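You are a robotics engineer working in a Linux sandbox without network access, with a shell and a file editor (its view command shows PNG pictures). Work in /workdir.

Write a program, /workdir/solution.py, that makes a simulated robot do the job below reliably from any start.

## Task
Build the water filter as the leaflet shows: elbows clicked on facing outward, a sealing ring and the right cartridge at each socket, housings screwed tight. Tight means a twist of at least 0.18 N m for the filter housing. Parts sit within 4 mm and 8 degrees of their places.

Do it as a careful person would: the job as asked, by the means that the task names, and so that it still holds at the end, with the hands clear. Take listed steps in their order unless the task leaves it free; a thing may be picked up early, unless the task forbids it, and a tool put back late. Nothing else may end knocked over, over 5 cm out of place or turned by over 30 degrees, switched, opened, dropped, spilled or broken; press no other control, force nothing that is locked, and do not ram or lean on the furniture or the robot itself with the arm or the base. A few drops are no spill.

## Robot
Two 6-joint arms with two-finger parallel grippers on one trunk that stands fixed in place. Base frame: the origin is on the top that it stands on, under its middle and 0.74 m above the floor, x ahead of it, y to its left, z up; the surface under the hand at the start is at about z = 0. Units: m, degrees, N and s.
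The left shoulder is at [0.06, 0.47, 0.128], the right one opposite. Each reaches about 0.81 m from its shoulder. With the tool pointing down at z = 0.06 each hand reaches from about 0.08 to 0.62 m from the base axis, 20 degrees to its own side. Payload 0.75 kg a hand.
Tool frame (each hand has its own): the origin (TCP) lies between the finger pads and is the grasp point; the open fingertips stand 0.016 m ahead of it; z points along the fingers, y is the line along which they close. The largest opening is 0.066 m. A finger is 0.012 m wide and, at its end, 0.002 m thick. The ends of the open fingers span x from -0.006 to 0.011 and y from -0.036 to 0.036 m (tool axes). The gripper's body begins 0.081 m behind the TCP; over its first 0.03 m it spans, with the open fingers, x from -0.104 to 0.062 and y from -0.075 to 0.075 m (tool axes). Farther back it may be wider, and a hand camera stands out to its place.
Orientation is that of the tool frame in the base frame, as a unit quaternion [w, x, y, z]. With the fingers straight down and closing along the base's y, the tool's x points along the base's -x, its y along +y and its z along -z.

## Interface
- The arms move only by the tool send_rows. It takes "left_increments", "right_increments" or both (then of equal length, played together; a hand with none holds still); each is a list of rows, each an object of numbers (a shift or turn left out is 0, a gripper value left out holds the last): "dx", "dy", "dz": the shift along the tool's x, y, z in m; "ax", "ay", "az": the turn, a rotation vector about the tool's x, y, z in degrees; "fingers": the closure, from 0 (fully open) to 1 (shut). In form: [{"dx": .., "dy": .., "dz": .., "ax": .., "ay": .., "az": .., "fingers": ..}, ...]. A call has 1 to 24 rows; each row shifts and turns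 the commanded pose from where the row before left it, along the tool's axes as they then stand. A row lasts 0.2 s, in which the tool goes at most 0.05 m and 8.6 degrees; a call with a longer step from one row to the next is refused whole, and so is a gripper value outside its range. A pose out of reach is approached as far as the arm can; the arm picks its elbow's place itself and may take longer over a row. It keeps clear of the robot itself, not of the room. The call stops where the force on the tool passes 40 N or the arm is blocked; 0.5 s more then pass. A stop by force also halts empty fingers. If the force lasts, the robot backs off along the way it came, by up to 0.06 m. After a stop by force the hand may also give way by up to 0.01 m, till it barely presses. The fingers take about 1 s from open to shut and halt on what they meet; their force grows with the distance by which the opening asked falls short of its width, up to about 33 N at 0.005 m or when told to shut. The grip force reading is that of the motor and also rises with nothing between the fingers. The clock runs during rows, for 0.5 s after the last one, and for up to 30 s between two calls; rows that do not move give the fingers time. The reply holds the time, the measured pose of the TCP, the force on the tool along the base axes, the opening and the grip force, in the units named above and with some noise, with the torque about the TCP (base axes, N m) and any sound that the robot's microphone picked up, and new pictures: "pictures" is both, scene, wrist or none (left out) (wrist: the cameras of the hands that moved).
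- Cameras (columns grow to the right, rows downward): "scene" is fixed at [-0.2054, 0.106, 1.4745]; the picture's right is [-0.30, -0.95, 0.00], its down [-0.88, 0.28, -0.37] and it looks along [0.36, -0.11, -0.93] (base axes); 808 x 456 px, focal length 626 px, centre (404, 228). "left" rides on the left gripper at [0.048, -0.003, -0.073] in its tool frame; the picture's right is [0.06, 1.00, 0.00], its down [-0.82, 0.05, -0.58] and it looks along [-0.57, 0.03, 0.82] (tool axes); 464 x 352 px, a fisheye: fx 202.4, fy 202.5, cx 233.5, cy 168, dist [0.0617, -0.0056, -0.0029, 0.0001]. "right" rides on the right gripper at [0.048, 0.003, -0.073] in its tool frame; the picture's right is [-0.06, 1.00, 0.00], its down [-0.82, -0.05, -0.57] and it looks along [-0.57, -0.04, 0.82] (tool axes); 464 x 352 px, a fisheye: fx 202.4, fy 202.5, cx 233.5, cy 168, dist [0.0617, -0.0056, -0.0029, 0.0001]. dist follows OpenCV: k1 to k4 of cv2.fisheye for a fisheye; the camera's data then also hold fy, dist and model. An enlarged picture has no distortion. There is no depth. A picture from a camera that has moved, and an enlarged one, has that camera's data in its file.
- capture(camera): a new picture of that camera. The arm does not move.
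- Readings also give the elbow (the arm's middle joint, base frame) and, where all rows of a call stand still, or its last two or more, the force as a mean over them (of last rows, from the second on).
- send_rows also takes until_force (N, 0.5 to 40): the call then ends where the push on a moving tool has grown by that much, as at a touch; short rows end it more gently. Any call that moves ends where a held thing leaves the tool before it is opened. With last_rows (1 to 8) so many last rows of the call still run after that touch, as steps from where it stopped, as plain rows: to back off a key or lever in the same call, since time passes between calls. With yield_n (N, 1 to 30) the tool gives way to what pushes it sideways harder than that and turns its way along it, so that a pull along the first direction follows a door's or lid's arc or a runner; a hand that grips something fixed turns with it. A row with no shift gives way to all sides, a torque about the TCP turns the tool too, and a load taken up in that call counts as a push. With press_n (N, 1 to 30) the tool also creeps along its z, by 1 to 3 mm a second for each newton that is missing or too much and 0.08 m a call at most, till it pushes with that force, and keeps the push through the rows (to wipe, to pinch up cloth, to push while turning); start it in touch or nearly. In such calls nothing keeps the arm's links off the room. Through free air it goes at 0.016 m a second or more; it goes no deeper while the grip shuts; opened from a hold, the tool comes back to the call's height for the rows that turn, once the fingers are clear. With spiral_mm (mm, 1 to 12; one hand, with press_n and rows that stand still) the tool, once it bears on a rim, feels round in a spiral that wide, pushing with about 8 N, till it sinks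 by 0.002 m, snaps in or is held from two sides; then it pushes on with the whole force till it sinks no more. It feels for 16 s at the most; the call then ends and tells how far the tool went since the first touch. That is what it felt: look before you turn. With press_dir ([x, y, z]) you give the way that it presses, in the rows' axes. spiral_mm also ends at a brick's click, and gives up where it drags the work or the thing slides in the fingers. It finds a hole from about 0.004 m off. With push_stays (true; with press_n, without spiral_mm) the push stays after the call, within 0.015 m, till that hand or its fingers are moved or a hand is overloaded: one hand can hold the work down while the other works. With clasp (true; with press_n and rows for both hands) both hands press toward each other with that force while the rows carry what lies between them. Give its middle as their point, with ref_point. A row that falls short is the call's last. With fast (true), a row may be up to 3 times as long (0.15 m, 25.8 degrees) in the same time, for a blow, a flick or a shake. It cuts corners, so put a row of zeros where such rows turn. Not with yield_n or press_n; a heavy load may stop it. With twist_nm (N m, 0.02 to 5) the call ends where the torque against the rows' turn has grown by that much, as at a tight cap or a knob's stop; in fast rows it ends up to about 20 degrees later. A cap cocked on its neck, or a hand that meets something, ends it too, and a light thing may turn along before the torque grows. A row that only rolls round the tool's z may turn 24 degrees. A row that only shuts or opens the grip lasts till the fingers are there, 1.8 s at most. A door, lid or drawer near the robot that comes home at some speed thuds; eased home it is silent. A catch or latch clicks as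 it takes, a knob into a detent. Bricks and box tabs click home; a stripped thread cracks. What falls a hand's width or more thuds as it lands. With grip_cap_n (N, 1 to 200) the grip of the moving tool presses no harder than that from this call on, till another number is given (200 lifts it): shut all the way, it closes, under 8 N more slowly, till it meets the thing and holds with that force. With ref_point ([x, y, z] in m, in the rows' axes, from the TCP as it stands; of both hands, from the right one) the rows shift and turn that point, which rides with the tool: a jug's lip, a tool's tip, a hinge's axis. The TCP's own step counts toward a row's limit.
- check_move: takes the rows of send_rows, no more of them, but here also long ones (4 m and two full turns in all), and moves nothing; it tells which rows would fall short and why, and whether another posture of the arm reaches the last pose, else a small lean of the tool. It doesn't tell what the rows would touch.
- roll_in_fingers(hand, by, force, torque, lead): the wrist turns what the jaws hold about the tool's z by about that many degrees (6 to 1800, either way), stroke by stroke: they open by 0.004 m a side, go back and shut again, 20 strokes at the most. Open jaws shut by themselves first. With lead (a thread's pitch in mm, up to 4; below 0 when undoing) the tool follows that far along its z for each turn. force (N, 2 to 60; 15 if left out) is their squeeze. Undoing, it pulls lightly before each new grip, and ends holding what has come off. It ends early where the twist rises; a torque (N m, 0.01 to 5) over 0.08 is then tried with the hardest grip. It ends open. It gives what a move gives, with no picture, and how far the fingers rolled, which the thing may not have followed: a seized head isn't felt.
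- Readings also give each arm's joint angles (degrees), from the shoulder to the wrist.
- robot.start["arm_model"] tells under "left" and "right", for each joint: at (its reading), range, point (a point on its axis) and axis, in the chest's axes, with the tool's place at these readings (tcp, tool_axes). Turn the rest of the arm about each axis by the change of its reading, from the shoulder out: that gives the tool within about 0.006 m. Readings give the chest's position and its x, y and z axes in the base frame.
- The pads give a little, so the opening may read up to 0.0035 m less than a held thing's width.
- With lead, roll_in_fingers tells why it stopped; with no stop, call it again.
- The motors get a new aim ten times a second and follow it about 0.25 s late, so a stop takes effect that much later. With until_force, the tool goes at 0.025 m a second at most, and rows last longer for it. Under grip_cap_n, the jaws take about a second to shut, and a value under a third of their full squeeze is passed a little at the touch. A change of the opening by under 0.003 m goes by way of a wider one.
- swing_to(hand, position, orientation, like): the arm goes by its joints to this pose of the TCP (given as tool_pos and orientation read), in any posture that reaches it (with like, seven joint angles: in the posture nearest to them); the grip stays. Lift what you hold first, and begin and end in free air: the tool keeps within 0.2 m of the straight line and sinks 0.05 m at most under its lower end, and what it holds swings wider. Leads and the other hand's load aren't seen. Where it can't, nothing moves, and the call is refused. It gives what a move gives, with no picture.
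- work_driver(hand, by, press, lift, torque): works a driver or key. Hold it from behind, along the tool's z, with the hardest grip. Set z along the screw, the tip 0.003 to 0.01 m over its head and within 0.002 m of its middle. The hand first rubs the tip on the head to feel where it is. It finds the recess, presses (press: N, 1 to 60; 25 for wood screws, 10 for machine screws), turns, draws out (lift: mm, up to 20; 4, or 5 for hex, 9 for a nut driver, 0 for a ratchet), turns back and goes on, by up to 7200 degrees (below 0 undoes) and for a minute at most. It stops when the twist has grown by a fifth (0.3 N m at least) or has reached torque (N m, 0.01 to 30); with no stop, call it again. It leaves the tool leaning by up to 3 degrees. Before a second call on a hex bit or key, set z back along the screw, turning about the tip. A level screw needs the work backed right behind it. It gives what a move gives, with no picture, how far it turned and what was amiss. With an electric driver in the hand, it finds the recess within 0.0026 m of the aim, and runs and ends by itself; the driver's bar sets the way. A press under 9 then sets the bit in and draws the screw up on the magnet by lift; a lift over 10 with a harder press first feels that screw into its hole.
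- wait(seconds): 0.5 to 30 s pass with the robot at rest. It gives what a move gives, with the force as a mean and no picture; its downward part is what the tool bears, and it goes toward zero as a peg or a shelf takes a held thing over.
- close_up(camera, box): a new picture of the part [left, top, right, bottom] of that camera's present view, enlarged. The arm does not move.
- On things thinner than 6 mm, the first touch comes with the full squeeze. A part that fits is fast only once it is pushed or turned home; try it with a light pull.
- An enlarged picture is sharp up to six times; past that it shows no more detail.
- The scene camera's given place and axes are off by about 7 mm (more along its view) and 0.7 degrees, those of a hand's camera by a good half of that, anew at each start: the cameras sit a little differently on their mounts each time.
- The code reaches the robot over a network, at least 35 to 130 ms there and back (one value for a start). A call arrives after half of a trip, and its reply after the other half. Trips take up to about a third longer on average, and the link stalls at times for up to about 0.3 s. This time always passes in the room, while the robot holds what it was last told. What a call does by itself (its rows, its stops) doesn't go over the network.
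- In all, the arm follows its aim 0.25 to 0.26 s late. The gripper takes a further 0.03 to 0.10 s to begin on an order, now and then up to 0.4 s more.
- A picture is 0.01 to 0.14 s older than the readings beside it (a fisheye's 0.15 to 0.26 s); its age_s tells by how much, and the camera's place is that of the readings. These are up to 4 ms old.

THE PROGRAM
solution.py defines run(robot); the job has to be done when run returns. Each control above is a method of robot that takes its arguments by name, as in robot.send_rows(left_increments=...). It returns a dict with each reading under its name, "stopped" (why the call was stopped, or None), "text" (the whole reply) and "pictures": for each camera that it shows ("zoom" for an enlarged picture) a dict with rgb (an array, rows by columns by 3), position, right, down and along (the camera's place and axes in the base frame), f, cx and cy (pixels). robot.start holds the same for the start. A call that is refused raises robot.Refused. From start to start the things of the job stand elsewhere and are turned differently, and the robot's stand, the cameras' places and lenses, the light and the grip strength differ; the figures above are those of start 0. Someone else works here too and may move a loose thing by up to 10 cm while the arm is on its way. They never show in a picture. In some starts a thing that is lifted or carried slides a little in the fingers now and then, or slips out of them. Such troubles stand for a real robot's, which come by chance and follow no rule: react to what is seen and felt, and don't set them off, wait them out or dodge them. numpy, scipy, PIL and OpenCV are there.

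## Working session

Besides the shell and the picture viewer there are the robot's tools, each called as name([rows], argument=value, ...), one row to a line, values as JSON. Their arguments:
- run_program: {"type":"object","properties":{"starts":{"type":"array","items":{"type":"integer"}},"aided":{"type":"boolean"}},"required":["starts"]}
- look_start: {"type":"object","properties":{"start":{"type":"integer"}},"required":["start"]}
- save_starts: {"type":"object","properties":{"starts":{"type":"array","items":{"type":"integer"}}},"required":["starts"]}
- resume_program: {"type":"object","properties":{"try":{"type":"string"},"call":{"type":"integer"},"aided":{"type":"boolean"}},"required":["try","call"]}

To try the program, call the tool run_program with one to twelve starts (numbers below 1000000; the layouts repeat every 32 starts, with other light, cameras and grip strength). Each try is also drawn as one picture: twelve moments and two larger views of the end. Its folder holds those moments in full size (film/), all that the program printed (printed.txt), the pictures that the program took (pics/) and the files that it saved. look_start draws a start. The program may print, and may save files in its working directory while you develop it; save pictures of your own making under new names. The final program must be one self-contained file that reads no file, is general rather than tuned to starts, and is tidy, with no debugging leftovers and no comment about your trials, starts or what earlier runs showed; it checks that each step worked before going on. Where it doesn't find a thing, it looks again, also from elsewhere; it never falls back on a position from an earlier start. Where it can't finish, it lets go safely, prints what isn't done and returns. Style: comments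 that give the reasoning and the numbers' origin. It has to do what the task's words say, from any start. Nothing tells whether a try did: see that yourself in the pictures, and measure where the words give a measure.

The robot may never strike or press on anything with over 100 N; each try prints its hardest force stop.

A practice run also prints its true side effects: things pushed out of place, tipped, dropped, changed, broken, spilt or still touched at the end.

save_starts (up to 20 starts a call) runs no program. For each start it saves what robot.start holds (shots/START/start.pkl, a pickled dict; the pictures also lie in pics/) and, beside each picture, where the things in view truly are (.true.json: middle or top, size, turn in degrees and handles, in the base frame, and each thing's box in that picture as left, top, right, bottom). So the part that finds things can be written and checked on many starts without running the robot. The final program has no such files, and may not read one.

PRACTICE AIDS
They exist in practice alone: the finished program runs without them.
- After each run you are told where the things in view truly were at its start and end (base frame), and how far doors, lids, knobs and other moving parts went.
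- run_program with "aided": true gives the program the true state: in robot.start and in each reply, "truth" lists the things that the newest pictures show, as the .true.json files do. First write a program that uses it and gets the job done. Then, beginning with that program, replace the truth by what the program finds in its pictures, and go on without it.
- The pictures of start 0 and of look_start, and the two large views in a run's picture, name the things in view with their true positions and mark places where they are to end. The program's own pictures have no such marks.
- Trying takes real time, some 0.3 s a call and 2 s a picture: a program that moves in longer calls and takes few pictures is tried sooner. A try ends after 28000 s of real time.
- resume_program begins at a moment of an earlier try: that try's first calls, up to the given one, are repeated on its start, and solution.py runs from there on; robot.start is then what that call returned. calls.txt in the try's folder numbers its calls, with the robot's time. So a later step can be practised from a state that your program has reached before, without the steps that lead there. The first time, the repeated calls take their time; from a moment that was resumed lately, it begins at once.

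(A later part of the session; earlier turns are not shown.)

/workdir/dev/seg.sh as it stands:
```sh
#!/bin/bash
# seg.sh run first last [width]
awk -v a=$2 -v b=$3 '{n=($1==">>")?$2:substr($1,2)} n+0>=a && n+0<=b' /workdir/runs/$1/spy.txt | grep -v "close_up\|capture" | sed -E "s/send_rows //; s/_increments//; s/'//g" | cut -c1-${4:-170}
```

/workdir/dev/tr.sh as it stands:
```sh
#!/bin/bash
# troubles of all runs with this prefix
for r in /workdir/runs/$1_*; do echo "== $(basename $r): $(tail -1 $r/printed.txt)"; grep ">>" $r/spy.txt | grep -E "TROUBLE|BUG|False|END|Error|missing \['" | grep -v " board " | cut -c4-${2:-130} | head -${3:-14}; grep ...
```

run_program(starts=[35,38,50,54,55,56,57,60,61,62,63,76])

```text
start 35: the program ran to its end; ended at 1935 s after 1090 calls; force stops 0; side effects: none; picture: runs/040_start35/film.png
truly, at the start (base frame, m): filter base middle [0.231, -0.063, 0.027], turned 4.0 degrees; sealing ring middle [0.277, 0.385, 0.023], turned 79.0 degrees; sediment cartridge middle [0.37, 0.283, 0.065], turned 79.0 degrees; sealing ring middle [0.262, 0.304, 0.023], turned 79.0 degrees; carbon cartridge middle [0.319, 0.092, 0.053], turned 163.0 degrees; sealing ring middle [0.246, 0.224, 0.023], turned 79.0 degrees; membrane cartridge middle [0.341, 0.397, 0.065], turned -117.0 degrees; filter housing middle [0.428, -0.32, 0.075], turned 79.0 degrees; filter housing middle [0.307, -0.342, 0.075], turned -164.0 degrees; filter housing middle [0.449, -0.43, 0.075], turned 98.0 degrees; blue elbow middle [0.199, -0.285, 0.016], turned -17.0 degrees; green elbow middle [0.245, -0.351, 0.028], turned 97.0 degrees; ribbed board middle [0.33, 0.291, 0.014], turned -101.0 degrees; peg board middle [0.356, -0.337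, 0.012], turned -90.0 degrees; leaflet middle [0.62, -0.011, 0.133], turned -87.0 degrees
truly, at the end (base frame, m): filter base middle [0.233, -0.062, 0.027], turned 1.0 degrees; sealing ring middle [0.147, -0.043, 0.033], turned 64.0 degrees; sediment cartridge middle [0.146, -0.042, 0.083], turned -40.0 degrees; sealing ring middle [0.32, -0.041, 0.033], turned -174.0 degrees; carbon cartridge middle [0.233, -0.043, 0.083], turned -167.0 degrees; sealing ring middle [0.233, -0.041, 0.033], turned -160.0 degrees; membrane cartridge middle [0.319, -0.042, 0.083], turned -161.0 degrees; filter housing middle [0.319, -0.041, 0.097], turned -16.0 degrees; filter housing middle [0.147, -0.043, 0.097], turned -110.0 degrees; filter housing middle [0.233, -0.042, 0.097], turned 108.0 degrees; blue elbow middle [0.118, -0.11, 0.046], turned 1.0 degrees; green elbow middle [0.348, -0.107, 0.046], turned 0.0 degrees; ribbed board middle [0.329, 0.291, 0.014], turned -101.0 degrees; peg board middle [0.356, -0.337, 0.012], turned -90.0 degrees; folded t-shirt middle [0.326, 0.7, 0.03], turned -89.0 degrees; red t-shirt middle [0.114, 0.692, 0.02], its own corners (two of the hem, then the upper outer ends) [[0.07, 0.713, 0.001], [0.102, 0.709, 0.002], [0.052, 0.722, 0.003], [0.145, 0.638, 0.001]], the middle of its top edge [0.122, 0.761, 0.002], 28% lying open
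Setback: the green elbow is not where it was.
Setback: the right arm finds no free path.
Setback: the filter housing is not where it was.
The filter is built.

start 38: the program ran to its end; ended at 1475 s after 877 calls; force stops 0; side effects: none; picture: runs/040_start38/film.png
truly, at the start (base frame, m): filter base middle [0.297, -0.042, 0.027], turned -9.0 degrees; sealing ring middle [0.248, 0.356, 0.023], turned 83.0 degrees; sediment cartridge middle [0.421, 0.252, 0.065], turned 137.0 degrees; sealing ring middle [0.239, 0.275, 0.023], turned 83.0 degrees; carbon cartridge middle [0.418, 0.081, 0.053], turned -20.0 degrees; sealing ring middle [0.23, 0.193, 0.023], turned 83.0 degrees; membrane cartridge middle [0.408, 0.339, 0.065], turned -107.0 degrees; filter housing middle [0.411, -0.214, 0.075], turned 86.0 degrees; filter housing middle [0.428, -0.301, 0.075], turned -162.0 degrees; filter housing middle [0.339, -0.397, 0.075], turned -97.0 degrees; blue elbow middle [0.302, -0.262, 0.028], turned 147.0 degrees; green elbow middle [0.2, -0.386, 0.016], turned -129.0 degrees; ribbed board middle [0.308, 0.267, 0.014], turned -97.0 degrees; peg board middle [0.365, -0.298, 0.012], turned -94.0 degrees; leaflet middle [0.615, -0.054, 0.133], turned -91.0 degrees
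truly, at the end (base frame, m): filter base middle [0.296, -0.05, 0.027], turned -10.0 degrees; sealing ring middle [0.383, -0.045, 0.033], turned -73.0 degrees; sediment cartridge middle [0.215, -0.015, 0.083], turned -49.0 degrees; sealing ring middle [0.298, -0.03, 0.033], turned -15.0 degrees; carbon cartridge middle [0.299, -0.031, 0.083], turned 135.0 degrees; sealing ring middle [0.214, -0.015, 0.033], turned -92.0 degrees; membrane cartridge middle [0.384, -0.046, 0.083], turned 136.0 degrees; filter housing middle [0.214, -0.015, 0.097], turned -4.0 degrees; filter housing middle [0.384, -0.045, 0.097], turned 110.0 degrees; filter housing middle [0.299, -0.03, 0.097], turned 170.0 degrees; blue elbow middle [0.174, -0.075, 0.046], turned -12.0 degrees; green elbow middle [0.401, -0.116, 0.046], turned -10.0 degrees; ribbed board middle [0.308, 0.267, 0.014], turned -97.0 degrees; peg board middle [0.365, -0.298, 0.012], turned -94.0 degrees; folded t-shirt middle [0.326, 0.7, 0.03], turned -89.0 degrees; folded t-shirt middle [0.334, 0.703, 0.01], turned -91.0 degrees
The filter is built.

start 50: the program ran to its end; ended at 1495 s after 964 calls; force stops 0; side effects: none; picture: runs/040_start50/film.png
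truly, at the start (base frame, m): filter base middle [0.229, -0.101, 0.027], turned -11.0 degrees; sealing ring middle [0.284, 0.399, 0.023], turned 69.0 degrees; sediment cartridge middle [0.388, 0.261, 0.065], turned 49.0 degrees; sealing ring middle [0.254, 0.322, 0.023], turned 69.0 degrees; carbon cartridge middle [0.478, 0.1, 0.053], turned 155.0 degrees; sealing ring middle [0.224, 0.246, 0.023], turned 69.0 degrees; membrane cartridge middle [0.338, 0.362, 0.065], turned 169.0 degrees; filter housing middle [0.47, -0.242, 0.075], turned 179.0 degrees; filter housing middle [0.36, -0.339, 0.075], turned 1.0 degrees; filter housing middle [0.415, -0.498, 0.063], turned -87.0 degrees; blue elbow middle [0.284, -0.24, 0.028], turned 36.0 degrees; green elbow middle [0.246, -0.352, 0.028], turned 62.0 degrees; ribbed board middle [0.319, 0.297, 0.014], turned -111.0 degrees; peg board middle [0.353, -0.337, 0.012], turned -90.0 degrees; leaflet middle [0.626, -0.044, 0.133], turned -89.0 degrees
truly, at the end (base frame, m): filter base middle [0.228, -0.102, 0.027], turned -11.0 degrees; sealing ring middle [0.146, -0.066, 0.033], turned -109.0 degrees; sediment cartridge middle [0.147, -0.065, 0.083], turned -75.0 degrees; sealing ring middle [0.232, -0.082, 0.033], turned 98.0 degrees; carbon cartridge middle [0.232, -0.082, 0.083], turned 55.0 degrees; sealing ring middle [0.317, -0.098, 0.033], turned 163.0 degrees; membrane cartridge middle [0.316, -0.099, 0.083], turned 83.0 degrees; filter housing middle [0.316, -0.098, 0.097], turned 147.0 degrees; filter housing middle [0.232, -0.082, 0.097], turned -122.0 degrees; filter housing middle [0.147, -0.066, 0.097], turned -104.0 degrees; blue elbow middle [0.106, -0.126, 0.047], turned -8.0 degrees; green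 elbow middle [0.332, -0.169, 0.047], turned -13.0 degrees; ribbed board middle [0.318, 0.297, 0.014], turned -111.0 degrees; peg board middle [0.353, -0.337, 0.012], turned -90.0 degrees; folded t-shirt middle [0.326, 0.7, 0.03], turned -89.0 degrees; red t-shirt middle [0.114, 0.692, 0.02], its own corners (two of the hem, then the upper outer ends) [[0.07, 0.713, 0.001], [0.102, 0.709, 0.002], [0.052, 0.722, 0.003], [0.145, 0.638, 0.001]], the middle of its top edge [0.122, 0.761, 0.002], 28% lying open
The filter is built.

start 54: the program ran to its end; ended at 1323 s after 823 calls; force stops 0; side effects: none; picture: runs/040_start54/film.png
truly, at the start (base frame, m): filter base middle [0.31, -0.073, 0.027], turned -12.0 degrees; sealing ring middle [0.267, 0.307, 0.023], turned 85.0 degrees; sediment cartridge middle [0.37, 0.216, 0.065], turned 85.0 degrees; sealing ring middle [0.26, 0.226, 0.023], turned 85.0 degrees; carbon cartridge middle [0.39, 0.138, 0.065], turned -18.0 degrees; sealing ring middle [0.253, 0.144, 0.023], turned 85.0 degrees; membrane cartridge middle [0.339, 0.404, 0.053], turned 51.0 degrees; filter housing middle [0.342, -0.225, 0.075], turned 168.0 degrees; filter housing middle [0.373, -0.329, 0.075], turned -120.0 degrees; filter housing middle [0.364, -0.451, 0.075], turned 129.0 degrees; blue elbow middle [0.203, -0.202, 0.016], turned -135.0 degrees; green elbow middle [0.243, -0.37, 0.028], turned 128.0 degrees; ribbed board middle [0.33, 0.22, 0.014], turned -95.0 degrees; peg board middle [0.367, -0.328, 0.012], turned -92.0 degrees; leaflet middle [0.63, -0.065, 0.133], turned -89.0 degrees
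truly, at the end (base frame, m): filter base middle [0.309, -0.078, 0.027], turned -11.0 degrees; sealing ring middle [0.312, -0.058, 0.033], turned 116.0 degrees; sediment cartridge middle [0.228, -0.042, 0.083], turned -2.0 degrees; sealing ring middle [0.227, -0.041, 0.033], turned 138.0 degrees; carbon cartridge middle [0.313, -0.059, 0.083], turned -105.0 degrees; sealing ring middle [0.397, -0.075, 0.033], turned 139.0 degrees; membrane cartridge middle [0.397, -0.075, 0.083], turned -34.0 degrees; filter housing middle [0.313, -0.058, 0.097], turned 75.0 degrees; filter housing middle [0.397, -0.075, 0.097], turned 179.0 degrees; filter housing middle [0.228, -0.041, 0.097], turned -80.0 degrees; blue elbow middle [0.187, -0.1, 0.046], turned -13.0 degrees; green elbow middle [0.413, -0.146, 0.046], turned -12.0 degrees; peg board middle [0.367, -0.328, 0.012], turned -92.0 degrees; ribbed board middle [0.329, 0.22, 0.014], turned -95.0 degrees; folded t-shirt middle [0.325, 0.7, 0.03], turned -89.0 degrees; folded t-shirt middle [0.333, 0.703, 0.01], turned -91.0 degrees
The filter is built.

start 55: the program ran to its end; ended at 1695 s after 984 calls; force stops 0; side effects: none; picture: runs/040_start55/film.png
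truly, at the start (base frame, m): filter base middle [0.276, -0.011, 0.027], turned -9.0 degrees; sealing ring middle [0.278, 0.314, 0.023], turned 86.0 degrees; sediment cartridge middle [0.428, 0.23, 0.065], turned 63.0 degrees; sealing ring middle [0.272, 0.232, 0.023], turned 86.0 degrees; carbon cartridge middle [0.432, 0.142, 0.065], turned 48.0 degrees; sealing ring middle [0.267, 0.15, 0.023], turned 86.0 degrees; membrane cartridge middle [0.342, 0.307, 0.065], turned 99.0 degrees; filter housing middle [0.434, -0.165, 0.063], turned 105.0 degrees; filter housing middle [0.346, -0.369, 0.075], turned 113.0 degrees; filter housing middle [0.318, -0.463, 0.075], turned 96.0 degrees; blue elbow middle [0.262, -0.188, 0.016], turned 12.0 degrees; green elbow middle [0.23, -0.339, 0.028], turned 97.0 degrees; ribbed board middle [0.342, 0.227, 0.014], turned -94.0 degrees; peg board middle [0.329, -0.357, 0.012], turned -92.0 degrees; leaflet middle [0.613, -0.077, 0.133], turned -92.0 degrees
truly, at the end (base frame, m): filter base middle [0.277, -0.009, 0.027], turned -12.0 degrees; sealing ring middle [0.198, 0.03, 0.033], turned 104.0 degrees; sediment cartridge middle [0.197, 0.029, 0.083], turned 127.0 degrees; sealing ring middle [0.366, -0.007, 0.033], turned 15.0 degrees; carbon cartridge middle [0.281, 0.01, 0.083], turned -54.0 degrees; sealing ring middle [0.282, 0.01, 0.033], turned -150.0 degrees; membrane cartridge middle [0.365, -0.008, 0.083], turned -107.0 degrees; filter housing middle [0.365, -0.008, 0.097], turned 73.0 degrees; filter housing middle [0.281, 0.011, 0.097], turned 155.0 degrees; filter housing middle [0.197, 0.029, 0.097], turned 138.0 degrees; blue elbow middle [0.155, -0.029, 0.046], turned -13.0 degrees; green elbow middle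 [0.38, -0.079, 0.046], turned -14.0 degrees; peg board middle [0.329, -0.357, 0.012], turned -92.0 degrees; ribbed board middle [0.342, 0.227, 0.014], turned -94.0 degrees; folded t-shirt middle [0.325, 0.7, 0.03], turned -89.0 degrees; folded t-shirt middle [0.333, 0.703, 0.01], turned -91.0 degrees
Setback: the blue elbow did not click.
The filter is built.

start 56: the program ran to its end; ended at 1475 s after 874 calls; force stops 0; side effects: none; picture: runs/040_start56/film.png
truly, at the start (base frame, m): filter base middle [0.242, 0.009, 0.027], turned 162.0 degrees; sealing ring middle [0.286, 0.335, 0.023], turned 90.0 degrees; sediment cartridge middle [0.396, 0.253, 0.065], turned 90.0 degrees; sealing ring middle [0.286, 0.253, 0.023], turned 90.0 degrees; carbon cartridge middle [0.367, 0.195, 0.065], turned 63.0 degrees; sealing ring middle [0.286, 0.171, 0.023], turned 90.0 degrees; membrane cartridge middle [0.387, 0.416, 0.053], turned 114.0 degrees; filter housing middle [0.319, -0.161, 0.063], turned 89.0 degrees; filter housing middle [0.342, -0.325, 0.075], turned -5.0 degrees; filter housing middle [0.385, -0.445, 0.075], turned -126.0 degrees; blue elbow middle [0.193, -0.217, 0.016], turned -106.0 degrees; green elbow middle [0.259, -0.337, 0.028], turned 57.0 degrees; ribbed board middle [0.356, 0.253, 0.014], turned -90.0 degrees; leaflet middle [0.62, -0.041, 0.133], turned -89.0 degrees; peg board middle [0.363, -0.352, 0.012], turned -94.0 degrees
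truly, at the end (base frame, m): filter base middle [0.24, 0.004, 0.027], turned 161.0 degrees; sealing ring middle [0.314, -0.044, 0.033], turned 71.0 degrees; sediment cartridge middle [0.315, -0.043, 0.083], turned 131.0 degrees; sealing ring middle [0.233, -0.015, 0.033], turned 176.0 degrees; carbon cartridge middle [0.234, -0.014, 0.083], turned 179.0 degrees; sealing ring middle [0.152, 0.014, 0.033], turned 146.0 degrees; membrane cartridge middle [0.152, 0.015, 0.083], turned 95.0 degrees; filter housing middle [0.152, 0.014, 0.097], turned 140.0 degrees; filter housing middle [0.233, -0.015, 0.097], turned -74.0 degrees; filter housing middle [0.315, -0.043, 0.097], turned -180.0 degrees; blue elbow middle [0.364, 0.009, 0.046], turned 160.0 degrees; green elbow middle [0.147, 0.086, 0.046], turned 160.0 degrees; peg board middle [0.364, -0.352, 0.012], turned -94.0 degrees; ribbed board middle [0.356, 0.253, 0.014], turned -90.0 degrees; folded t-shirt middle [0.326, 0.7, 0.03], turned -89.0 degrees; folded t-shirt middle [0.334, 0.703, 0.01], turned -91.0 degrees
The filter is built.

start 57: the program ran to its end; ended at 1402 s after 856 calls; force stops 0; side effects: none; picture: runs/040_start57/film.png
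truly, at the start (base frame, m): filter base middle [0.241, -0.046, 0.027], turned 33.0 degrees; sealing ring middle [0.285, 0.349, 0.023], turned 90.0 degrees; sediment cartridge middle [0.395, 0.267, 0.065], turned 90.0 degrees; sealing ring middle [0.285, 0.267, 0.023], turned 90.0 degrees; carbon cartridge middle [0.446, 0.083, 0.053], turned -5.0 degrees; sealing ring middle [0.285, 0.185, 0.023], turned 90.0 degrees; membrane cartridge middle [0.395, 0.342, 0.065], turned 90.0 degrees; filter housing middle [0.396, -0.25, 0.075], turned 90.0 degrees; filter housing middle [0.47, -0.405, 0.075], turned 14.0 degrees; filter housing middle [0.417, -0.513, 0.063], turned -145.0 degrees; blue elbow middle [0.327, -0.222, 0.028], turned -36.0 degrees; green elbow middle [0.26, -0.358, 0.028], turned -15.0 degrees; ribbed board middle [0.355, 0.267, 0.014], turned -90.0 degrees; peg board middle [0.356, -0.337, 0.012], turned -90.0 degrees; leaflet middle [0.63, 0.028, 0.133], turned -91.0 degrees
truly, at the end (base frame, m): filter base middle [0.24, -0.044, 0.027], turned 34.0 degrees; sealing ring middle [0.228, -0.027, 0.033], turned -11.0 degrees; sediment cartridge middle [0.157, -0.076, 0.083], turned 153.0 degrees; sealing ring middle [0.299, 0.021, 0.033], turned 78.0 degrees; carbon cartridge middle [0.228, -0.028, 0.083], turned -47.0 degrees; sealing ring middle [0.158, -0.076, 0.033], turned 63.0 degrees; membrane cartridge middle [0.3, 0.02, 0.083], turned 123.0 degrees; filter housing middle [0.157, -0.075, 0.097], turned -124.0 degrees; filter housing middle [0.3, 0.021, 0.097], turned 22.0 degrees; filter housing middle [0.229, -0.027, 0.097], turned -134.0 degrees; blue elbow middle [0.17, -0.146, 0.047], turned 35.0 degrees; green elbow middle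 [0.361, -0.018, 0.046], turned 30.0 degrees; peg board middle [0.356, -0.337, 0.012], turned -90.0 degrees; ribbed board middle [0.354, 0.268, 0.014], turned -90.0 degrees; folded t-shirt middle [0.325, 0.7, 0.03], turned -89.0 degrees; folded t-shirt middle [0.333, 0.703, 0.01], turned -91.0 degrees
The filter is built.

start 60: the program ran to its end; ended at 1706 s after 1011 calls; force stops 0; side effects: none; picture: runs/040_start60/film.png
truly, at the start (base frame, m): filter base middle [0.303, -0.045, 0.027], turned -143.0 degrees; sealing ring middle [0.27, 0.351, 0.023], turned 85.0 degrees; sediment cartridge middle [0.414, 0.26, 0.065], turned -12.0 degrees; sealing ring middle [0.262, 0.269, 0.023], turned 85.0 degrees; carbon cartridge middle [0.425, 0.169, 0.065], turned -112.0 degrees; sealing ring middle [0.255, 0.187, 0.023], turned 85.0 degrees; membrane cartridge middle [0.392, 0.404, 0.053], turned -154.0 degrees; filter housing middle [0.45, -0.262, 0.075], turned -103.0 degrees; filter housing middle [0.538, -0.352, 0.028], turned 90.0 degrees; filter housing middle [0.448, -0.453, 0.075], turned 73.0 degrees; blue elbow middle [0.322, -0.308, 0.028], turned 25.0 degrees; green elbow middle [0.36, -0.363, 0.028], turned -164.0 degrees; ribbed board middle [0.332, 0.263, 0.014], turned -95.0 degrees; leaflet middle [0.623, -0.06, 0.133], turned -89.0 degrees; peg board middle [0.349, -0.341, 0.012], turned -90.0 degrees
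truly, at the end (base frame, m): filter base middle [0.303, -0.054, 0.027], turned -146.0 degrees; sealing ring middle [0.314, -0.071, 0.033], turned -120.0 degrees; sediment cartridge middle [0.387, -0.022, 0.083], turned 112.0 degrees; sealing ring middle [0.386, -0.022, 0.033], turned -15.0 degrees; carbon cartridge middle [0.315, -0.07, 0.083], turned 134.0 degrees; sealing ring middle [0.243, -0.119, 0.033], turned -92.0 degrees; membrane cartridge middle [0.244, -0.118, 0.083], turned -151.0 degrees; filter housing middle [0.386, -0.022, 0.097], turned -136.0 degrees; filter housing middle [0.243, -0.118, 0.097], turned 126.0 degrees; filter housing middle [0.315, -0.07, 0.097], turned 88.0 degrees; blue elbow middle [0.374, 0.049, 0.046], turned -148.0 degrees; green elbow middle [0.182, -0.08, 0.046], turned -146.0 degrees; peg board middle [0.349, -0.341, 0.012], turned -90.0 degrees; ribbed board middle [0.332, 0.263, 0.014], turned -95.0 degrees; folded t-shirt middle [0.325, 0.7, 0.03], turned -89.0 degrees; folded t-shirt middle [0.333, 0.703, 0.01], turned -91.0 degrees
The filter is built.

start 61: the program ran to its end; ended at 1544 s after 968 calls; force stops 0; side effects: none; picture: runs/040_start61/film.png
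truly, at the start (base frame, m): filter base middle [0.375, -0.05, 0.027], turned -101.0 degrees; sealing ring middle [0.275, 0.342, 0.023], turned 93.0 degrees; sediment cartridge middle [0.388, 0.265, 0.065], turned 93.0 degrees; sealing ring middle [0.278, 0.26, 0.023], turned 93.0 degrees; carbon cartridge middle [0.351, 0.148, 0.065], turned 26.0 degrees; sealing ring middle [0.282, 0.178, 0.023], turned 93.0 degrees; membrane cartridge middle [0.381, 0.387, 0.065], turned 34.0 degrees; filter housing middle [0.378, -0.272, 0.075], turned 90.0 degrees; filter housing middle [0.324, -0.382, 0.075], turned 53.0 degrees; filter housing middle [0.44, -0.45, 0.075], turned 133.0 degrees; blue elbow middle [0.306, -0.272, 0.028], turned -4.0 degrees; green elbow middle [0.213, -0.408, 0.028], turned -115.0 degrees; ribbed board middle [0.348, 0.263, 0.014], turned -87.0 degrees; peg board middle [0.338, -0.359, 0.012], turned -90.0 degrees; leaflet middle [0.604, 0.049, 0.133], turned -92.0 degrees
truly, at the end (base frame, m): filter base middle [0.371, -0.05, 0.027], turned -101.0 degrees; sealing ring middle [0.407, 0.031, 0.033], turned 126.0 degrees; sediment cartridge middle [0.408, 0.03, 0.083], turned 70.0 degrees; sealing ring middle [0.39, -0.055, 0.033], turned -53.0 degrees; carbon cartridge middle [0.391, -0.054, 0.083], turned 1.0 degrees; sealing ring middle [0.376, -0.139, 0.033], turned 53.0 degrees; membrane cartridge middle [0.375, -0.139, 0.083], turned 100.0 degrees; filter housing middle [0.407, 0.03, 0.097], turned -3.0 degrees; filter housing middle [0.391, -0.054, 0.097], turned -99.0 degrees; filter housing middle [0.375, -0.139, 0.097], turned 103.0 degrees; blue elbow middle [0.348, 0.071, 0.046], turned -100.0 degrees; green elbow middle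 [0.305, -0.155, 0.046], turned -101.0 degrees; peg board middle [0.338, -0.359, 0.012], turned -90.0 degrees; ribbed board middle [0.349, 0.264, 0.014], turned -87.0 degrees; folded t-shirt middle [0.326, 0.7, 0.03], turned -89.0 degrees; folded t-shirt middle [0.334, 0.703, 0.01], turned -91.0 degrees
The filter is built.

start 62: the program ran to its end; ended at 1474 s after 861 calls; force stops 0; side effects: none; picture: runs/040_start62/film.png
truly, at the start (base frame, m): filter base middle [0.293, -0.031, 0.027], turned -26.0 degrees; sealing ring middle [0.247, 0.334, 0.023], turned 86.0 degrees; sediment cartridge middle [0.394, 0.245, 0.065], turned -15.0 degrees; sealing ring middle [0.24, 0.253, 0.023], turned 86.0 degrees; carbon cartridge middle [0.354, 0.143, 0.065], turned 160.0 degrees; sealing ring middle [0.234, 0.171, 0.023], turned 86.0 degrees; membrane cartridge middle [0.411, 0.445, 0.015], turned 176.0 degrees; filter housing middle [0.356, -0.225, 0.075], turned 117.0 degrees; filter housing middle [0.406, -0.304, 0.075], turned -89.0 degrees; filter housing middle [0.422, -0.522, 0.027], turned -175.0 degrees; blue elbow middle [0.291, -0.21, 0.028], turned -85.0 degrees; green elbow middle [0.267, -0.289, 0.028], turned 160.0 degrees; ribbed board middle [0.31, 0.247, 0.014], turned -94.0 degrees; leaflet middle [0.603, -0.085, 0.133], turned -87.0 degrees; peg board middle [0.336, -0.326, 0.012], turned -86.0 degrees
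truly, at the end (base frame, m): filter base middle [0.291, -0.033, 0.027], turned -26.0 degrees; sealing ring middle [0.3, -0.016, 0.033], turned -163.0 degrees; sediment cartridge middle [0.223, 0.023, 0.083], turned -40.0 degrees; sealing ring middle [0.377, -0.053, 0.033], turned -61.0 degrees; carbon cartridge middle [0.3, -0.015, 0.083], turned -169.0 degrees; sealing ring middle [0.223, 0.022, 0.033], turned 59.0 degrees; membrane cartridge middle [0.378, -0.053, 0.083], turned 100.0 degrees; filter housing middle [0.377, -0.053, 0.097], turned 71.0 degrees; filter housing middle [0.3, -0.015, 0.097], turned -133.0 degrees; filter housing middle [0.223, 0.023, 0.097], turned -62.0 degrees; blue elbow middle [0.168, -0.024, 0.046], turned -26.0 degrees; green elbow middle [0.375, -0.125, 0.046], turned -26.0 degrees; peg board middle [0.336, -0.326, 0.012], turned -86.0 degrees; ribbed board middle [0.31, 0.247, 0.014], turned -94.0 degrees; folded t-shirt middle [0.325, 0.7, 0.03], turned -89.0 degrees; folded t-shirt middle [0.333, 0.703, 0.01], turned -91.0 degrees
The filter is built.

start 63: the program ran to its end; ended at 1610 s after 975 calls; force stops 0; side effects: none; picture: runs/040_start63/film.png
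truly, at the start (base frame, m): filter base middle [0.237, -0.038, 0.027], turned -156.0 degrees; sealing ring middle [0.242, 0.337, 0.023], turned 106.0 degrees; sediment cartridge middle [0.432, 0.308, 0.065], turned 58.0 degrees; sealing ring middle [0.264, 0.258, 0.023], turned 106.0 degrees; carbon cartridge middle [0.448, 0.07, 0.053], turned -96.0 degrees; sealing ring middle [0.287, 0.179, 0.023], turned 106.0 degrees; membrane cartridge middle [0.385, 0.372, 0.065], turned -95.0 degrees; filter housing middle [0.546, -0.33, 0.027], turned -93.0 degrees; filter housing middle [0.365, -0.34, 0.075], turned -45.0 degrees; filter housing middle [0.348, -0.434, 0.075], turned 74.0 degrees; blue elbow middle [0.296, -0.19, 0.016], turned 169.0 degrees; green elbow middle [0.245, -0.353, 0.028], turned 10.0 degrees; ribbed board middle [0.332, 0.277, 0.014], turned -74.0 degrees; peg board middle [0.339, -0.353, 0.012], turned -92.0 degrees; leaflet middle [0.613, -0.023, 0.133], turned -91.0 degrees
truly, at the end (base frame, m): filter base middle [0.238, -0.043, 0.027], turned -158.0 degrees; sealing ring middle [0.166, -0.094, 0.033], turned 37.0 degrees; sediment cartridge middle [0.325, -0.029, 0.083], turned -25.0 degrees; sealing ring middle [0.325, -0.029, 0.033], turned -112.0 degrees; carbon cartridge middle [0.246, -0.061, 0.083], turned 106.0 degrees; sealing ring middle [0.246, -0.06, 0.033], turned -82.0 degrees; membrane cartridge middle [0.166, -0.095, 0.083], turned -133.0 degrees; filter housing middle [0.166, -0.094, 0.097], turned -140.0 degrees; filter housing middle [0.246, -0.061, 0.097], turned -31.0 degrees; filter housing middle [0.325, -0.028, 0.097], turned 60.0 degrees; blue elbow middle [0.326, 0.044, 0.046], turned -157.0 degrees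; green elbow middle [0.114, -0.044, 0.046], turned -158.0 degrees; peg board middle [0.339, -0.353, 0.012], turned -92.0 degrees; ribbed board middle [0.332, 0.277, 0.014], turned -74.0 degrees; folded t-shirt middle [0.326, 0.7, 0.03], turned -89.0 degrees; folded t-shirt middle [0.334, 0.703, 0.01], turned -91.0 degrees
Setback: the blue elbow is not where it was.
Setback: no hand can turn the green elbow.
The filter is built.

start 76: the program ran to its end; ended at 1382 s after 848 calls; force stops 0; side effects: none; picture: runs/040_start76/film.png
truly, at the start (base frame, m): filter base middle [0.243, -0.003, 0.027], turned -167.0 degrees; sealing ring middle [0.295, 0.389, 0.023], turned 68.0 degrees; sediment cartridge middle [0.4, 0.252, 0.065], turned 132.0 degrees; sealing ring middle [0.265, 0.313, 0.023], turned 68.0 degrees; carbon cartridge middle [0.368, 0.155, 0.065], turned 120.0 degrees; sealing ring middle [0.234, 0.237, 0.023], turned 68.0 degrees; membrane cartridge middle [0.364, 0.338, 0.065], turned -11.0 degrees; filter housing middle [0.313, -0.3, 0.075], turned -132.0 degrees; filter housing middle [0.396, -0.337, 0.075], turned 90.0 degrees; filter housing middle [0.338, -0.551, 0.027], turned 2.0 degrees; blue elbow middle [0.188, -0.224, 0.016], turned -74.0 degrees; green elbow middle [0.205, -0.344, 0.016], turned 114.0 degrees; ribbed board middle [0.33, 0.287, 0.014], turned -112.0 degrees; leaflet middle [0.611, -0.067, 0.133], turned -90.0 degrees; peg board middle [0.356, -0.337, 0.012], turned -90.0 degrees
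truly, at the end (base frame, m): filter base middle [0.244, -0.007, 0.027], turned -168.0 degrees; sealing ring middle [0.163, -0.044, 0.033], turned -84.0 degrees; sediment cartridge middle [0.332, -0.01, 0.083], turned 84.0 degrees; sealing ring middle [0.248, -0.026, 0.033], turned 169.0 degrees; carbon cartridge middle [0.248, -0.026, 0.083], turned 117.0 degrees; sealing ring middle [0.331, -0.009, 0.033], turned 110.0 degrees; membrane cartridge middle [0.163, -0.045, 0.083], turned 91.0 degrees; filter housing middle [0.332, -0.009, 0.097], turned -156.0 degrees; filter housing middle [0.248, -0.027, 0.097], turned 51.0 degrees; filter housing middle [0.164, -0.044, 0.097], turned -159.0 degrees; blue elbow middle [0.347, 0.062, 0.046], turned -167.0 degrees; green elbow middle [0.122, 0.015, 0.046], turned -168.0 degrees; peg board middle [0.356, -0.337, 0.012], turned -90.0 degrees; ribbed board middle [0.33, 0.287, 0.014], turned -112.0 degrees; folded t-shirt middle [0.325, 0.7, 0.03], turned -89.0 degrees; folded t-shirt middle [0.333, 0.703, 0.01], turned -91.0 degrees
The filter is built.
```

```bash
cd /workdir/dev; ./tr.sh 040 150 20; for r in /workdir/runs/040_*; do echo "$(basename $r) $(grep SPOUT $r/spy.txt | awk '{printf "%s:%s(%s) ", substr($4,1,1), $6, $8}')"; done
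```

```text
== 040_start35: The filter is built.
126 TROUBLE (soft) swivel -26.227011221785197
155 see False sup 0.07 n11 [0. 0. 0.]mm [0. 0. 0.]deg
155 TROUBLE the green elbow is not where it was
219 TROUBLE the right arm finds no free path
221 TROUBLE the right arm finds no free path
221 TROUBLE (soft) lay down
221 TROUBLE the right arm cannot reach there
364 TROUBLE (soft) swivel 11.080940623985448
964 see False sup 0.60 n89 [0. 0. 0.]mm [0. 0. 0.]deg
964 TROUBLE the filter housing is not where it was
1090 END t=1934.5 real=2166 cpu=276
0
#114 snap #137 pop #352 snap #374 pop 
== 040_start38: The filter is built.
877 END t=1475.2 real=1720 cpu=163
0
#118 snap  #161 snap 
== 040_start50: The filter is built.
869 TROUBLE (soft) swivel 12
893 TROUBLE (soft) swivel -10.950166943765819
914 TROUBLE (soft) swivel -30
941 TROUBLE (soft) swivel 25.216372883815925
964 END t=1495.3 real=1734 cpu=160
0
#120 snap  #169 snap #880 pop #925 pop 
== 040_start54: The filter is built.
823 END t=1322.9 real=1588 cpu=160
0
#112 snap #154 snap 
== 040_start55: The filter is built.
35 TROUBLE the right arm cannot reach there
140 TROUBLE the blue elbow did not click
984 END t=1694.5 real=1926 cpu=201
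0
#232 snap #277 snap  
== 040_start56: The filter is built.
399 TROUBLE (soft) put back
874 END t=1475.0 real=1651 cpu=151
0
#117 snap #159 snap 
== 040_start57: The filter is built.
122 TROUBLE (soft) swivel -24.493286473177914
184 TROUBLE (soft) swivel 10.087089348694388
856 END t=1402.0 real=1661 cpu=159
0
#110 snap #133 pop #173 snap #196 pop 
== 040_start60: The filter is built.
37 TROUBLE the right arm cannot reach there
416 TROUBLE (soft) put back
673 TROUBLE (soft) put back
1011 END t=1706.0 real=1878 cpu=176
0
#119 snap #170 snap  
== 040_start61: The filter is built.
968 END t=1543.6 real=1747 cpu=170
0
#154 snap #203 snap 
== 040_start62: The filter is built.
861 END t=1473.8 real=1664 cpu=177
0
#120 snap #167 snap 
== 040_start63: The filter is built.
82 TROUBLE the blue elbow is not where it was
888 TROUBLE (soft) swivel 12
912 TROUBLE (soft) swivel -11.867707548001947
928 TROUBLE (soft) swivel -30
928 TROUBLE no hand can turn the green elbow
975 END t=1610.0 real=1823 cpu=206
0
#156 snap #200 snap #923 pop 
== 040_start76: The filter is built.
848 END t=1382.3 real=1615 cpu=164
0
#114 snap #159 snap 
040_start35 b:-26.2(0.97) b:-26.6(0.98) b:-25.9(0.95) b:-0.3(0.93) g:9.5(0.97) g:11.1(0.96) g:11.1(0.95) g:0.8(0.95) b:1.2(0.98) g:-1.5(0.98) 
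040_start38 b:None(0.80) b:2.0(0.98) g:0.4(0.93) b:1.3(0.95) g:-0.1(1.00) 
040_start50 b:None(0.74) b:-1.0(0.93) g:-0.5(0.98) b:-11.2(0.88) b:-9.1(0.99) b:-11.0(0.95) b:-2.4(0.99) g:26.0(0.99) g:25.2(0.95) g:25.1(0.95) g:1.6(0.98) 
040_start54 b:0.9(0.91) g:1.0(0.98) b:1.8(0.97) g:0.7(1.00) 
040_start55 b:0.3(0.93) g:1.3(0.97) b:1.6(0.98) g:1.7(0.95) 
040_start56 b:0.1(0.86) g:-0.2(0.96) b:1.2(0.98) g:0.8(0.96) 
040_start57 b:-24.6(0.93) b:-24.5(0.96) b:-21.5(0.98) b:-0.3(0.99) g:9.7(0.89) g:10.1(0.89) g:11.3(0.91) g:None(0.80) g:4.7(0.87) g:3.0(0.97) b:-0.5(0.94) g:4.2(0.93) g:2.1(0.99) 
040_start60 b:-0.5(0.99) g:0.6(0.88) b:1.4(0.96) g:0.7(0.91) 
040_start61 b:None(0.80) b:-0.6(0.98) g:-0.9(0.90) b:-0.3(0.97) g:-2.4(0.99) 
040_start62 b:-0.4(0.97) g:-0.6(0.99) b:0.5(0.99) g:-0.7(1.00) 
040_start63 b:-0.7(0.87) g:0.8(0.92) b:-12.0(0.90) b:-9.3(0.98) b:-11.9(0.98) b:0.1(0.96) g:0.0(0.96) 
040_start76 b:-0.9(0.87) g:-0.4(0.95) b:-0.5(0.99) g:0.0(0.99) 
```

```bash
cd /workdir/dev; ./seg.sh 040_start50 876 884 200; echo; ./seg.sh 040_start50 899 906 200; echo;  ./seg.sh 040_start63 896 902 200; echo; ./seg.sh 040_start63 919 927 200; echo; ./seg.sh 040_start57 130 136 200;  ./seg.sh 040_start57 193 199 200; grep -l "heard: pop" /workdir/runs/*/spy.txt; grep -oh "heard: [a-z, ]*" /workdir/runs/*/spy.txt | sort | uniq -c
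```

```text
>> 876 see True sup 0.94 n149 [ 0.2 -0.  -0.3]mm [-0.1  0.  -0.1]deg
#877 t=1360.6 {right: 6} [0.1105, -0.1334, 0.0683] F[-0.8, 0.5, 2.0] M[-0.11, 0.0, 0.04] w=0.0442 
#878 t=1361.5 {right: 2} [0.1107, -0.1325, 0.0637] F[0.5, 0.2, 1.8] M[-0.1, 0.02, 0.0] w=0.0442 
#879 t=1362.7 {right: 2, grip_cap_n: 200} [0.1095, -0.1317, 0.0636] F[-1.0, -2.6, 7.7] M[-0.17, 0.04, -0.07] w=0.0322 
#880 t=1365.5 {right: 11} [0.1092, -0.1328, 0.0652] F[0.3, 3.0, -1.4] M[0.1, 0.02, 0.0] w=0.0324 heard: pop
#881 t=1366.7 {right: 2, grip_cap_n: 200} [0.11, -0.1333, 0.065] F[1.2, 2.4, -0.2] M[0.05, 0.02, -0.02] w=0.0445 
#882 t=1368.3 {right: 5} [0.1089, -0.1396, 0.0811] F[1.1, 0.0, -3.2] M[0.09, -0.05, -0.01] w=0.0445 
#883 t=1370.2 {right: 7} [0.1077, -0.1504, 0.1175] F[0.0, 0.4, -2.2] M[0.11, 0.01, -0.01] w=0.0445 
#884 t=1375.8 {right: 24} [0.0914, -0.1502, 0.1166] F[-0.2, -5.3, -0.9] M[0.1, 0.05, -0.01] w=0.0445 

#899 t=1395.6 {right: 2} [0.1093, -0.1417, 0.0906] F[-0.2, 3.0, 0.1] M[0.09, 0.0, -0.02] w=0.0445 
#900 t=1396.6 {right: 2} [0.1085, -0.1424, 0.0872] F[-0.5, -2.6, 0.0] M[-0.02, -0.03, 0.04] w=0.0445 
#901 t=1397.5 {right: 2} [0.1086, -0.1389, 0.09] F[-0.8, 1.8, -1.0] M[-0.09, -0.04, 0.02] w=0.0445 
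#902 t=1398.5 {right: 2} [0.1096, -0.1391, 0.0901] F[1.1, 1.7, -1.6] M[0.04, 0.02, -0.04] w=0.0445 
>> 903 see True sup 0.96 n151 [ 0.1 -0.1  0.2]mm [ 0.3 -0.1  0. ]deg
#904 t=1400.3 {right: 6} [0.1086, -0.1307, 0.0701] F[0.1, 1.7, 2.6] M[-0.08, 0.0, -0.01] w=0.0445 
#905 t=1401.3 {right: 2} [0.111, -0.1318, 0.0659] F[-0.6, 1.2, 1.4] M[-0.11, 0.04, -0.01] w=0.0445 
#906 t=1402.3 {right: 2} [0.1114, -0.1329, 0.0657] F[0.3, 2.9, -0.9] M[-0.1, -0.01, 0.04] w=0.0445 

#896 t=1491.0 {left: 2} [0.3249, 0.0513, 0.0895] F[-0.3, -0.2, -1.8] M[0.09, 0.04, -0.03] w=0.0439 
>> 897 see True sup 0.96 n152 [-0.3  0.3  0.1]mm [ 0.  -0.1  0.1]deg
#898 t=1492.9 {left: 6} [0.3265, 0.0457, 0.0659] F[-2.1, 2.1, 0.6] M[0.1, 0.02, -0.01] w=0.0439 
#899 t=1494.1 {left: 2, grip_cap_n: 200} [0.3276, 0.0446, 0.0662] F[-1.7, 2.3, 1.4] M[-0.04, 0.24, -0.09] w=0.0324 
#900 t=1496.9 {left: 11} [0.3261, 0.0467, 0.0663] F[4.0, -4.4, -1.2] M[-0.32, -0.09, 0.07] w=0.0323 
#901 t=1498.0 {left: 2, grip_cap_n: 200} [0.3261, 0.0467, 0.0665] F[2.2, -2.6, -1.0] M[0.06, 0.07, 0.02] w=0.044 
#902 t=1499.6 {left: 5} [0.3219, 0.0531, 0.0829] F[2.5, -2.6, -2.1] M[-0.07, -0.03, -0.01] w=0.044 

>> 919 see True sup 0.97 n153 [ 0.  -0.6  0.1]mm [ 0.  -0.1  0. ]deg
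#920 t=1525.9 {left: 6} [0.326, 0.0472, 0.0695] F[-1.0, 3.5, 0.2] M[0.1, 0.04, -0.02] w=0.044 
#921 t=1526.9 {left: 2} [0.326, 0.0466, 0.0654] F[-1.3, 2.2, 0.8] M[-0.05, -0.08, -0.04] w=0.044 
#922 t=1528.2 {left: 2, grip_cap_n: 200} [0.3262, 0.0465, 0.0653] F[-0.8, 1.4, 0.5] M[-0.1, -0.25, 0.12] w=0.0324 
#923 t=1531.0 {left: 11} [0.3262, 0.0452, 0.0659] F[-1.8, 2.7, -0.8] M[-0.09, -0.11, 0.02] w=0.0324 heard: pop
#924 t=1532.2 {left: 2, grip_cap_n: 200} [0.3263, 0.0451, 0.0659] F[-1.5, 2.4, 0.2] M[-0.02, 0.04, 0.01] w=0.0441 
#925 t=1533.8 {left: 5} [0.3252, 0.0495, 0.0856] F[1.3, -2.2, -1.4] M[-0.07, -0.02, 0.03] w=0.0441 
#926 t=1535.6 {left: 6} [0.3201, 0.0633, 0.1169] F[0.3, -0.7, -1.3] M[-0.1, -0.07, 0.04] w=0.0441 
>> 927 base sup 1.00 n179 [-0.6 -0.1  0.6]mm [-0.1  0.1  0.1]deg local [-0.4 -0.2  0.6]mm [-0.1  0.1 -0. ]deg

#130 t=245.6 {right: 6} [0.1684, -0.1512, 0.0695] F[0.3, 1.1, 1.1] M[-0.12, 0.02, 0.01] w=0.0436 
#131 t=246.7 {right: 2} [0.168, -0.1507, 0.0643] F[-1.1, -0.5, 1.2] M[-0.01, 0.02, 0.01] w=0.0436 
#132 t=247.9 {right: 2, grip_cap_n: 200} [0.1681, -0.1505, 0.0633] F[0.3, 1.8, -0.1] M[0.09, -0.11, 0.0] w=0.0328 
#133 t=252.5 {right: 20} [0.1648, -0.1497, 0.0646] F[1.4, 1.8, -2.0] M[-0.05, 0.01, -0.02] w=0.0328 heard: pop
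#134 t=253.7 {right: 2, grip_cap_n: 200} [0.1647, -0.1494, 0.0646] F[0.8, 3.9, -0.4] M[-0.11, 0.02, 0.01] w=0.0437 
#135 t=255.3 {right: 5} [0.163, -0.1511, 0.084] F[0.0, -0.1, -1.0] M[0.09, -0.03, -0.02] w=0.0437 
#136 t=257.1 {right: 6} [0.1649, -0.1504, 0.1198] F[-1.1, 0.4, -1.7] M[0.07, -0.07, 0.06] w=0.0437 
#193 t=350.9 {right: 6} [0.3495, -0.0262, 0.0647] F[4.7, 4.6, 0.0] M[-0.04, 0.09, 0.03] w=0.0438 
#194 t=351.9 {right: 2} [0.3485, -0.0254, 0.0622] F[-1.1, -3.1, 0.3] M[0.0, -0.03, 0.04] w=0.0438 
#195 t=353.3 {right: 2, grip_cap_n: 200} [0.3485, -0.0257, 0.062] F[-1.0, -2.1, 4.2] M[0.01, -0.04, -0.03] w=0.0176 
#196 t=355.9 {right: 10} [0.3487, -0.0264, 0.0625] F[3.4, 4.5, -1.5] M[-0.08, 0.04, 0.01] w=0.0176 heard: pop
#197 t=357.5 {right: 2, grip_cap_n: 200} [0.3488, -0.0262, 0.0627] F[3.6, 5.4, -0.9] M[-0.06, 0.08, -0.01] w=0.0438 
#198 t=359.1 {right: 5} [0.3485, -0.0258, 0.0828] F[2.6, 3.6, -1.1] M[0.06, 0.04, 0.0] w=0.0438 
#199 t=360.9 {right: 6} [0.3471, -0.0262, 0.1176] F[0.8, 0.8, -1.5] M[0.03, -0.08, -0.02] w=0.0438 
/workdir/runs/016_start21/spy.txt
/workdir/runs/040_start35/spy.txt
/workdir/runs/040_start50/spy.txt
/workdir/runs/040_start57/spy.txt
/workdir/runs/040_start63/spy.txt
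      8 heard: pop
     67 heard: snap
      8 heard: snap 
      2 heard: thud 
```

```bash
cd /workdir/dev; grep -B8 -A6 "heard: pop" /workdir/runs/016_start21/spy.txt | grep -v "close_up\|capture" | sed -E "s/send_rows //; s/_increments//; s/'//g" | cut -c1-200; echo; ./seg.sh 040_start55 120 150 200 | cut -c1-200
```

```text
#80 t=117.9 {right: 3} [0.1843, -0.0494, 0.0574] F[3.5, 3.9, -4.0] M[0.2, -0.06, 0.05] w=0.0178 heard: pop
#81 t=119.4 {right: 2, grip_cap_n: 200} [0.179, -0.0496, 0.0572] F[0.6, 1.8, -1.9] M[0.06, -0.03, -0.01] w=0.0499 
#82 t=121.4 {right: 7} [0.1647, -0.0551, 0.1074] F[0.1, 0.5, -2.3] M[0.12, 0.0, 0.05] w=0.0499 
>> True [ 0.7 -2.5 -0.7]mm [-0.   0.5  0.2]deg
#84 t=125.2 {right: 15} [0.2585, -0.4118, 0.2972] F[2.5, 0.9, 0.8] M[0.0, -0.1, -0.03] w=0.0499 
>> sealing ring 2.708333333333348 left lean 0.00011459665254114654

>> 120 held True sup 0.89 n101 tool-in-part [-0.1  0.1  0.4] [ 0.2  0.1 -0.1] w 0.018 foot [ 0.7  1.  11.9]mm [ 0.7 -0.2 -0.2]deg
#121 t=251.5 {right: 4, press_n: 13, spiral_mm: 3} [0.1653, -0.0432, 0.0711] F[-0.5, 4.2, 9.6] M[-0.13, 0.04, 0.03] w=0.018 the right tool went since the first touch: [0.0005, 0.001, -0.0001]
>> 122 held True sup 0.90 n102 tool-in-part [-0.2  0.   0. ] [ 0.4  0.8 -0.1] w 0.018 foot [ 1.7  2.2 11.7]mm [ 1.  -1.1  0.2]deg
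#123 t=253.7 {right: 5} [0.1666, -0.0498, 0.0775] F[0.2, -0.8, -1.9] M[0.11, -0.1, -0.01] w=0.018 
#124 t=255.1 {right: 4} [0.162, -0.0456, 0.0816] F[-0.4, 0.1, -2.5] M[0.0, 0.02, -0.01] w=0.018 
>> 124 lower 21 (2) [-1.2 -1.  22.1]mm [-0.2  0.2  0. ]deg F [-0.4  0.1 -2.5]
>> 125 base sup 0.93 n139 [-0.5  0.4  0.5]mm [ 0.  -0.1  0. ]deg local [-0.2  0.2  0.5]mm [ 0.  -0.1  0. ]deg
>> 126 held True sup 0.88 n100 tool-in-part [ 0.1 -0.  -0.2] [ 0.  -0.1 -0. ] w 0.018 foot [-1.1 -1.  21.8]mm [-0.2  0.3 -0. ]deg
#127 t=257.1 {right: 3} [0.1642, -0.0419, 0.0748] F[-1.4, -1.0, 1.3] M[0.02, 0.04, 0.02] w=0.018 
#128 t=258.1 {right: 2} [0.1634, -0.0441, 0.0736] F[1.4, 4.5, -0.9] M[0.02, 0.02, 0.0] w=0.018 
#129 t=259.1 {right: 2} [0.1622, -0.0449, 0.0759] F[0.1, 0.9, -2.0] M[0.1, -0.03, -0.02] w=0.018 
#130 t=260.2 {right: 2} [0.1618, -0.0434, 0.0772] F[0.9, 1.3, -0.6] M[-0.11, 0.01, 0.0] w=0.018 
#131 t=261.2 {right: 2} [0.1635, -0.0433, 0.0779] F[1.2, 1.3, -0.8] M[-0.13, 0.03, 0.03] w=0.018 
#132 t=262.2 {right: 2} [0.1641, -0.0427, 0.0778] F[1.3, 4.4, 0.3] M[-0.08, 0.06, -0.01] w=0.018 
#133 t=263.4 {right: 3} [0.1628, -0.0428, 0.0724] F[0.2, -0.1, 1.3] M[0.06, -0.03, -0.02] w=0.018 
#134 t=264.7 {right: 3} [0.1628, -0.043, 0.0714] F[0.6, 0.9, 9.9] M[-0.19, 0.04, -0.01] w=0.018 
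>> 134 lower 9 (2) [-0.1  0.6 11.6]mm [-0.1  0.2 -0.1]deg F [0.6 0.9 9.9]
>> 135 held True sup 0.90 n101 tool-in-part [-0.1  0.1  0.2] [-0.   0.1 -0.3] w 0.018 foot [-0.1  0.6 11.9]mm [-0.1  0.  -0.4]deg
#136 t=281.7 {right: 4, press_n: 13, spiral_mm: 3} [0.1624, -0.0418, 0.0707] F[-1.9, -7.0, 11.3] M[-0.07, -0.03, 0.0] w=0.018 the right tool went since the first touch: [-0.0004, 0.0009, -0.0005]
>> 137 held True sup 0.90 n103 tool-in-part [-0.6 -0.1  0.1] [-0.2  0.6 -0.5] w 0.018 foot [-0.8  1.9 11.3]mm [ 0.  -0.7 -1.1]deg
#138 t=284.4 {right: 10, press_n: 13} [0.1631, -0.0404, 0.0707] F[-1.3, -2.8, 13.8] M[-0.18, 0.02, -0.03] w=0.018 
#139 t=287.1 {right: 10, press_n: 17} [0.1637, -0.0386, 0.0703] F[-1.1, -2.3, 18.7] M[-0.3, -0.01, 0.04] w=0.018 
#140 t=289.7 {right: 10, press_n: 21} [0.1647, -0.036, 0.0697] F[-0.7, -2.4, 23.2] M[-0.38, 0.07, -0.01] w=0.0176 
>> 140 TROUBLE the blue elbow did not click
>> 140 RECOVER
#141 t=290.7 {left: 2, grip_cap_n: 200} [0.2582, 0.4089, 0.3013] F[0.2, 0.2, -0.8] M[0.0, -0.02, 0.01] w=0.0661 
#142 t=291.7 {left: 2, grip_cap_n: 200} [0.2582, 0.4089, 0.3013] F[0.1, 0.1, 0.5] M[0.02, -0.01, 0.0] w=0.0661 
#143 t=293.3 {right: 5} [0.1673, -0.047, 0.0713] F[1.9, 4.6, -0.7] M[0.01, 0.03, -0.03] w=0.0176 
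#144 t=302.9 {right: 24} [0.0847, -0.2034, 0.0983] F[0.7, 3.5, 0.2] M[-0.13, 0.03, -0.01] w=0.0176 
#145 t=305.3 {right: 9} [0.0766, -0.1692, 0.0646] F[-0.1, -2.5, -0.5] M[-0.11, 0.02, -0.03] w=0.0176 
>> 146 held True sup 0.89 n83 tool-in-part [-0.7 -0.2  0.9] [-0.1  1.4 -0.5] w 0.0176 foot [ -80.5 -123.     9.1]mm [  -1.2   -0.2 -172.3]deg
#147 t=307.2 {right: 4} [0.0735, -0.1629, 0.0433] F[-0.2, 0.4, 2.1] M[-0.12, 0.02, -0.05] w=0.0176 
>> 148 held True sup 0.90 n85 tool-in-part [-0.2 -0.   0.3] [ 0.  -1.4 -0. ] w 0.0176 foot [ -82.9 -115.8  -11.8]mm [   2.3    0.8 -171.8]deg
#149 t=309.0 {right: 5} [0.0722, -0.1649, 0.038] F[-0.1, 0.0, 1.0] M[-0.04, -0.03, 0.0] w=0.0176 
#150 t=310.4 {right: 4} [0.0735, -0.1655, 0.0346] F[-1.1, 0.8, 1.6] M[-0.11, -0.03, 0.02] w=0.0176 
```

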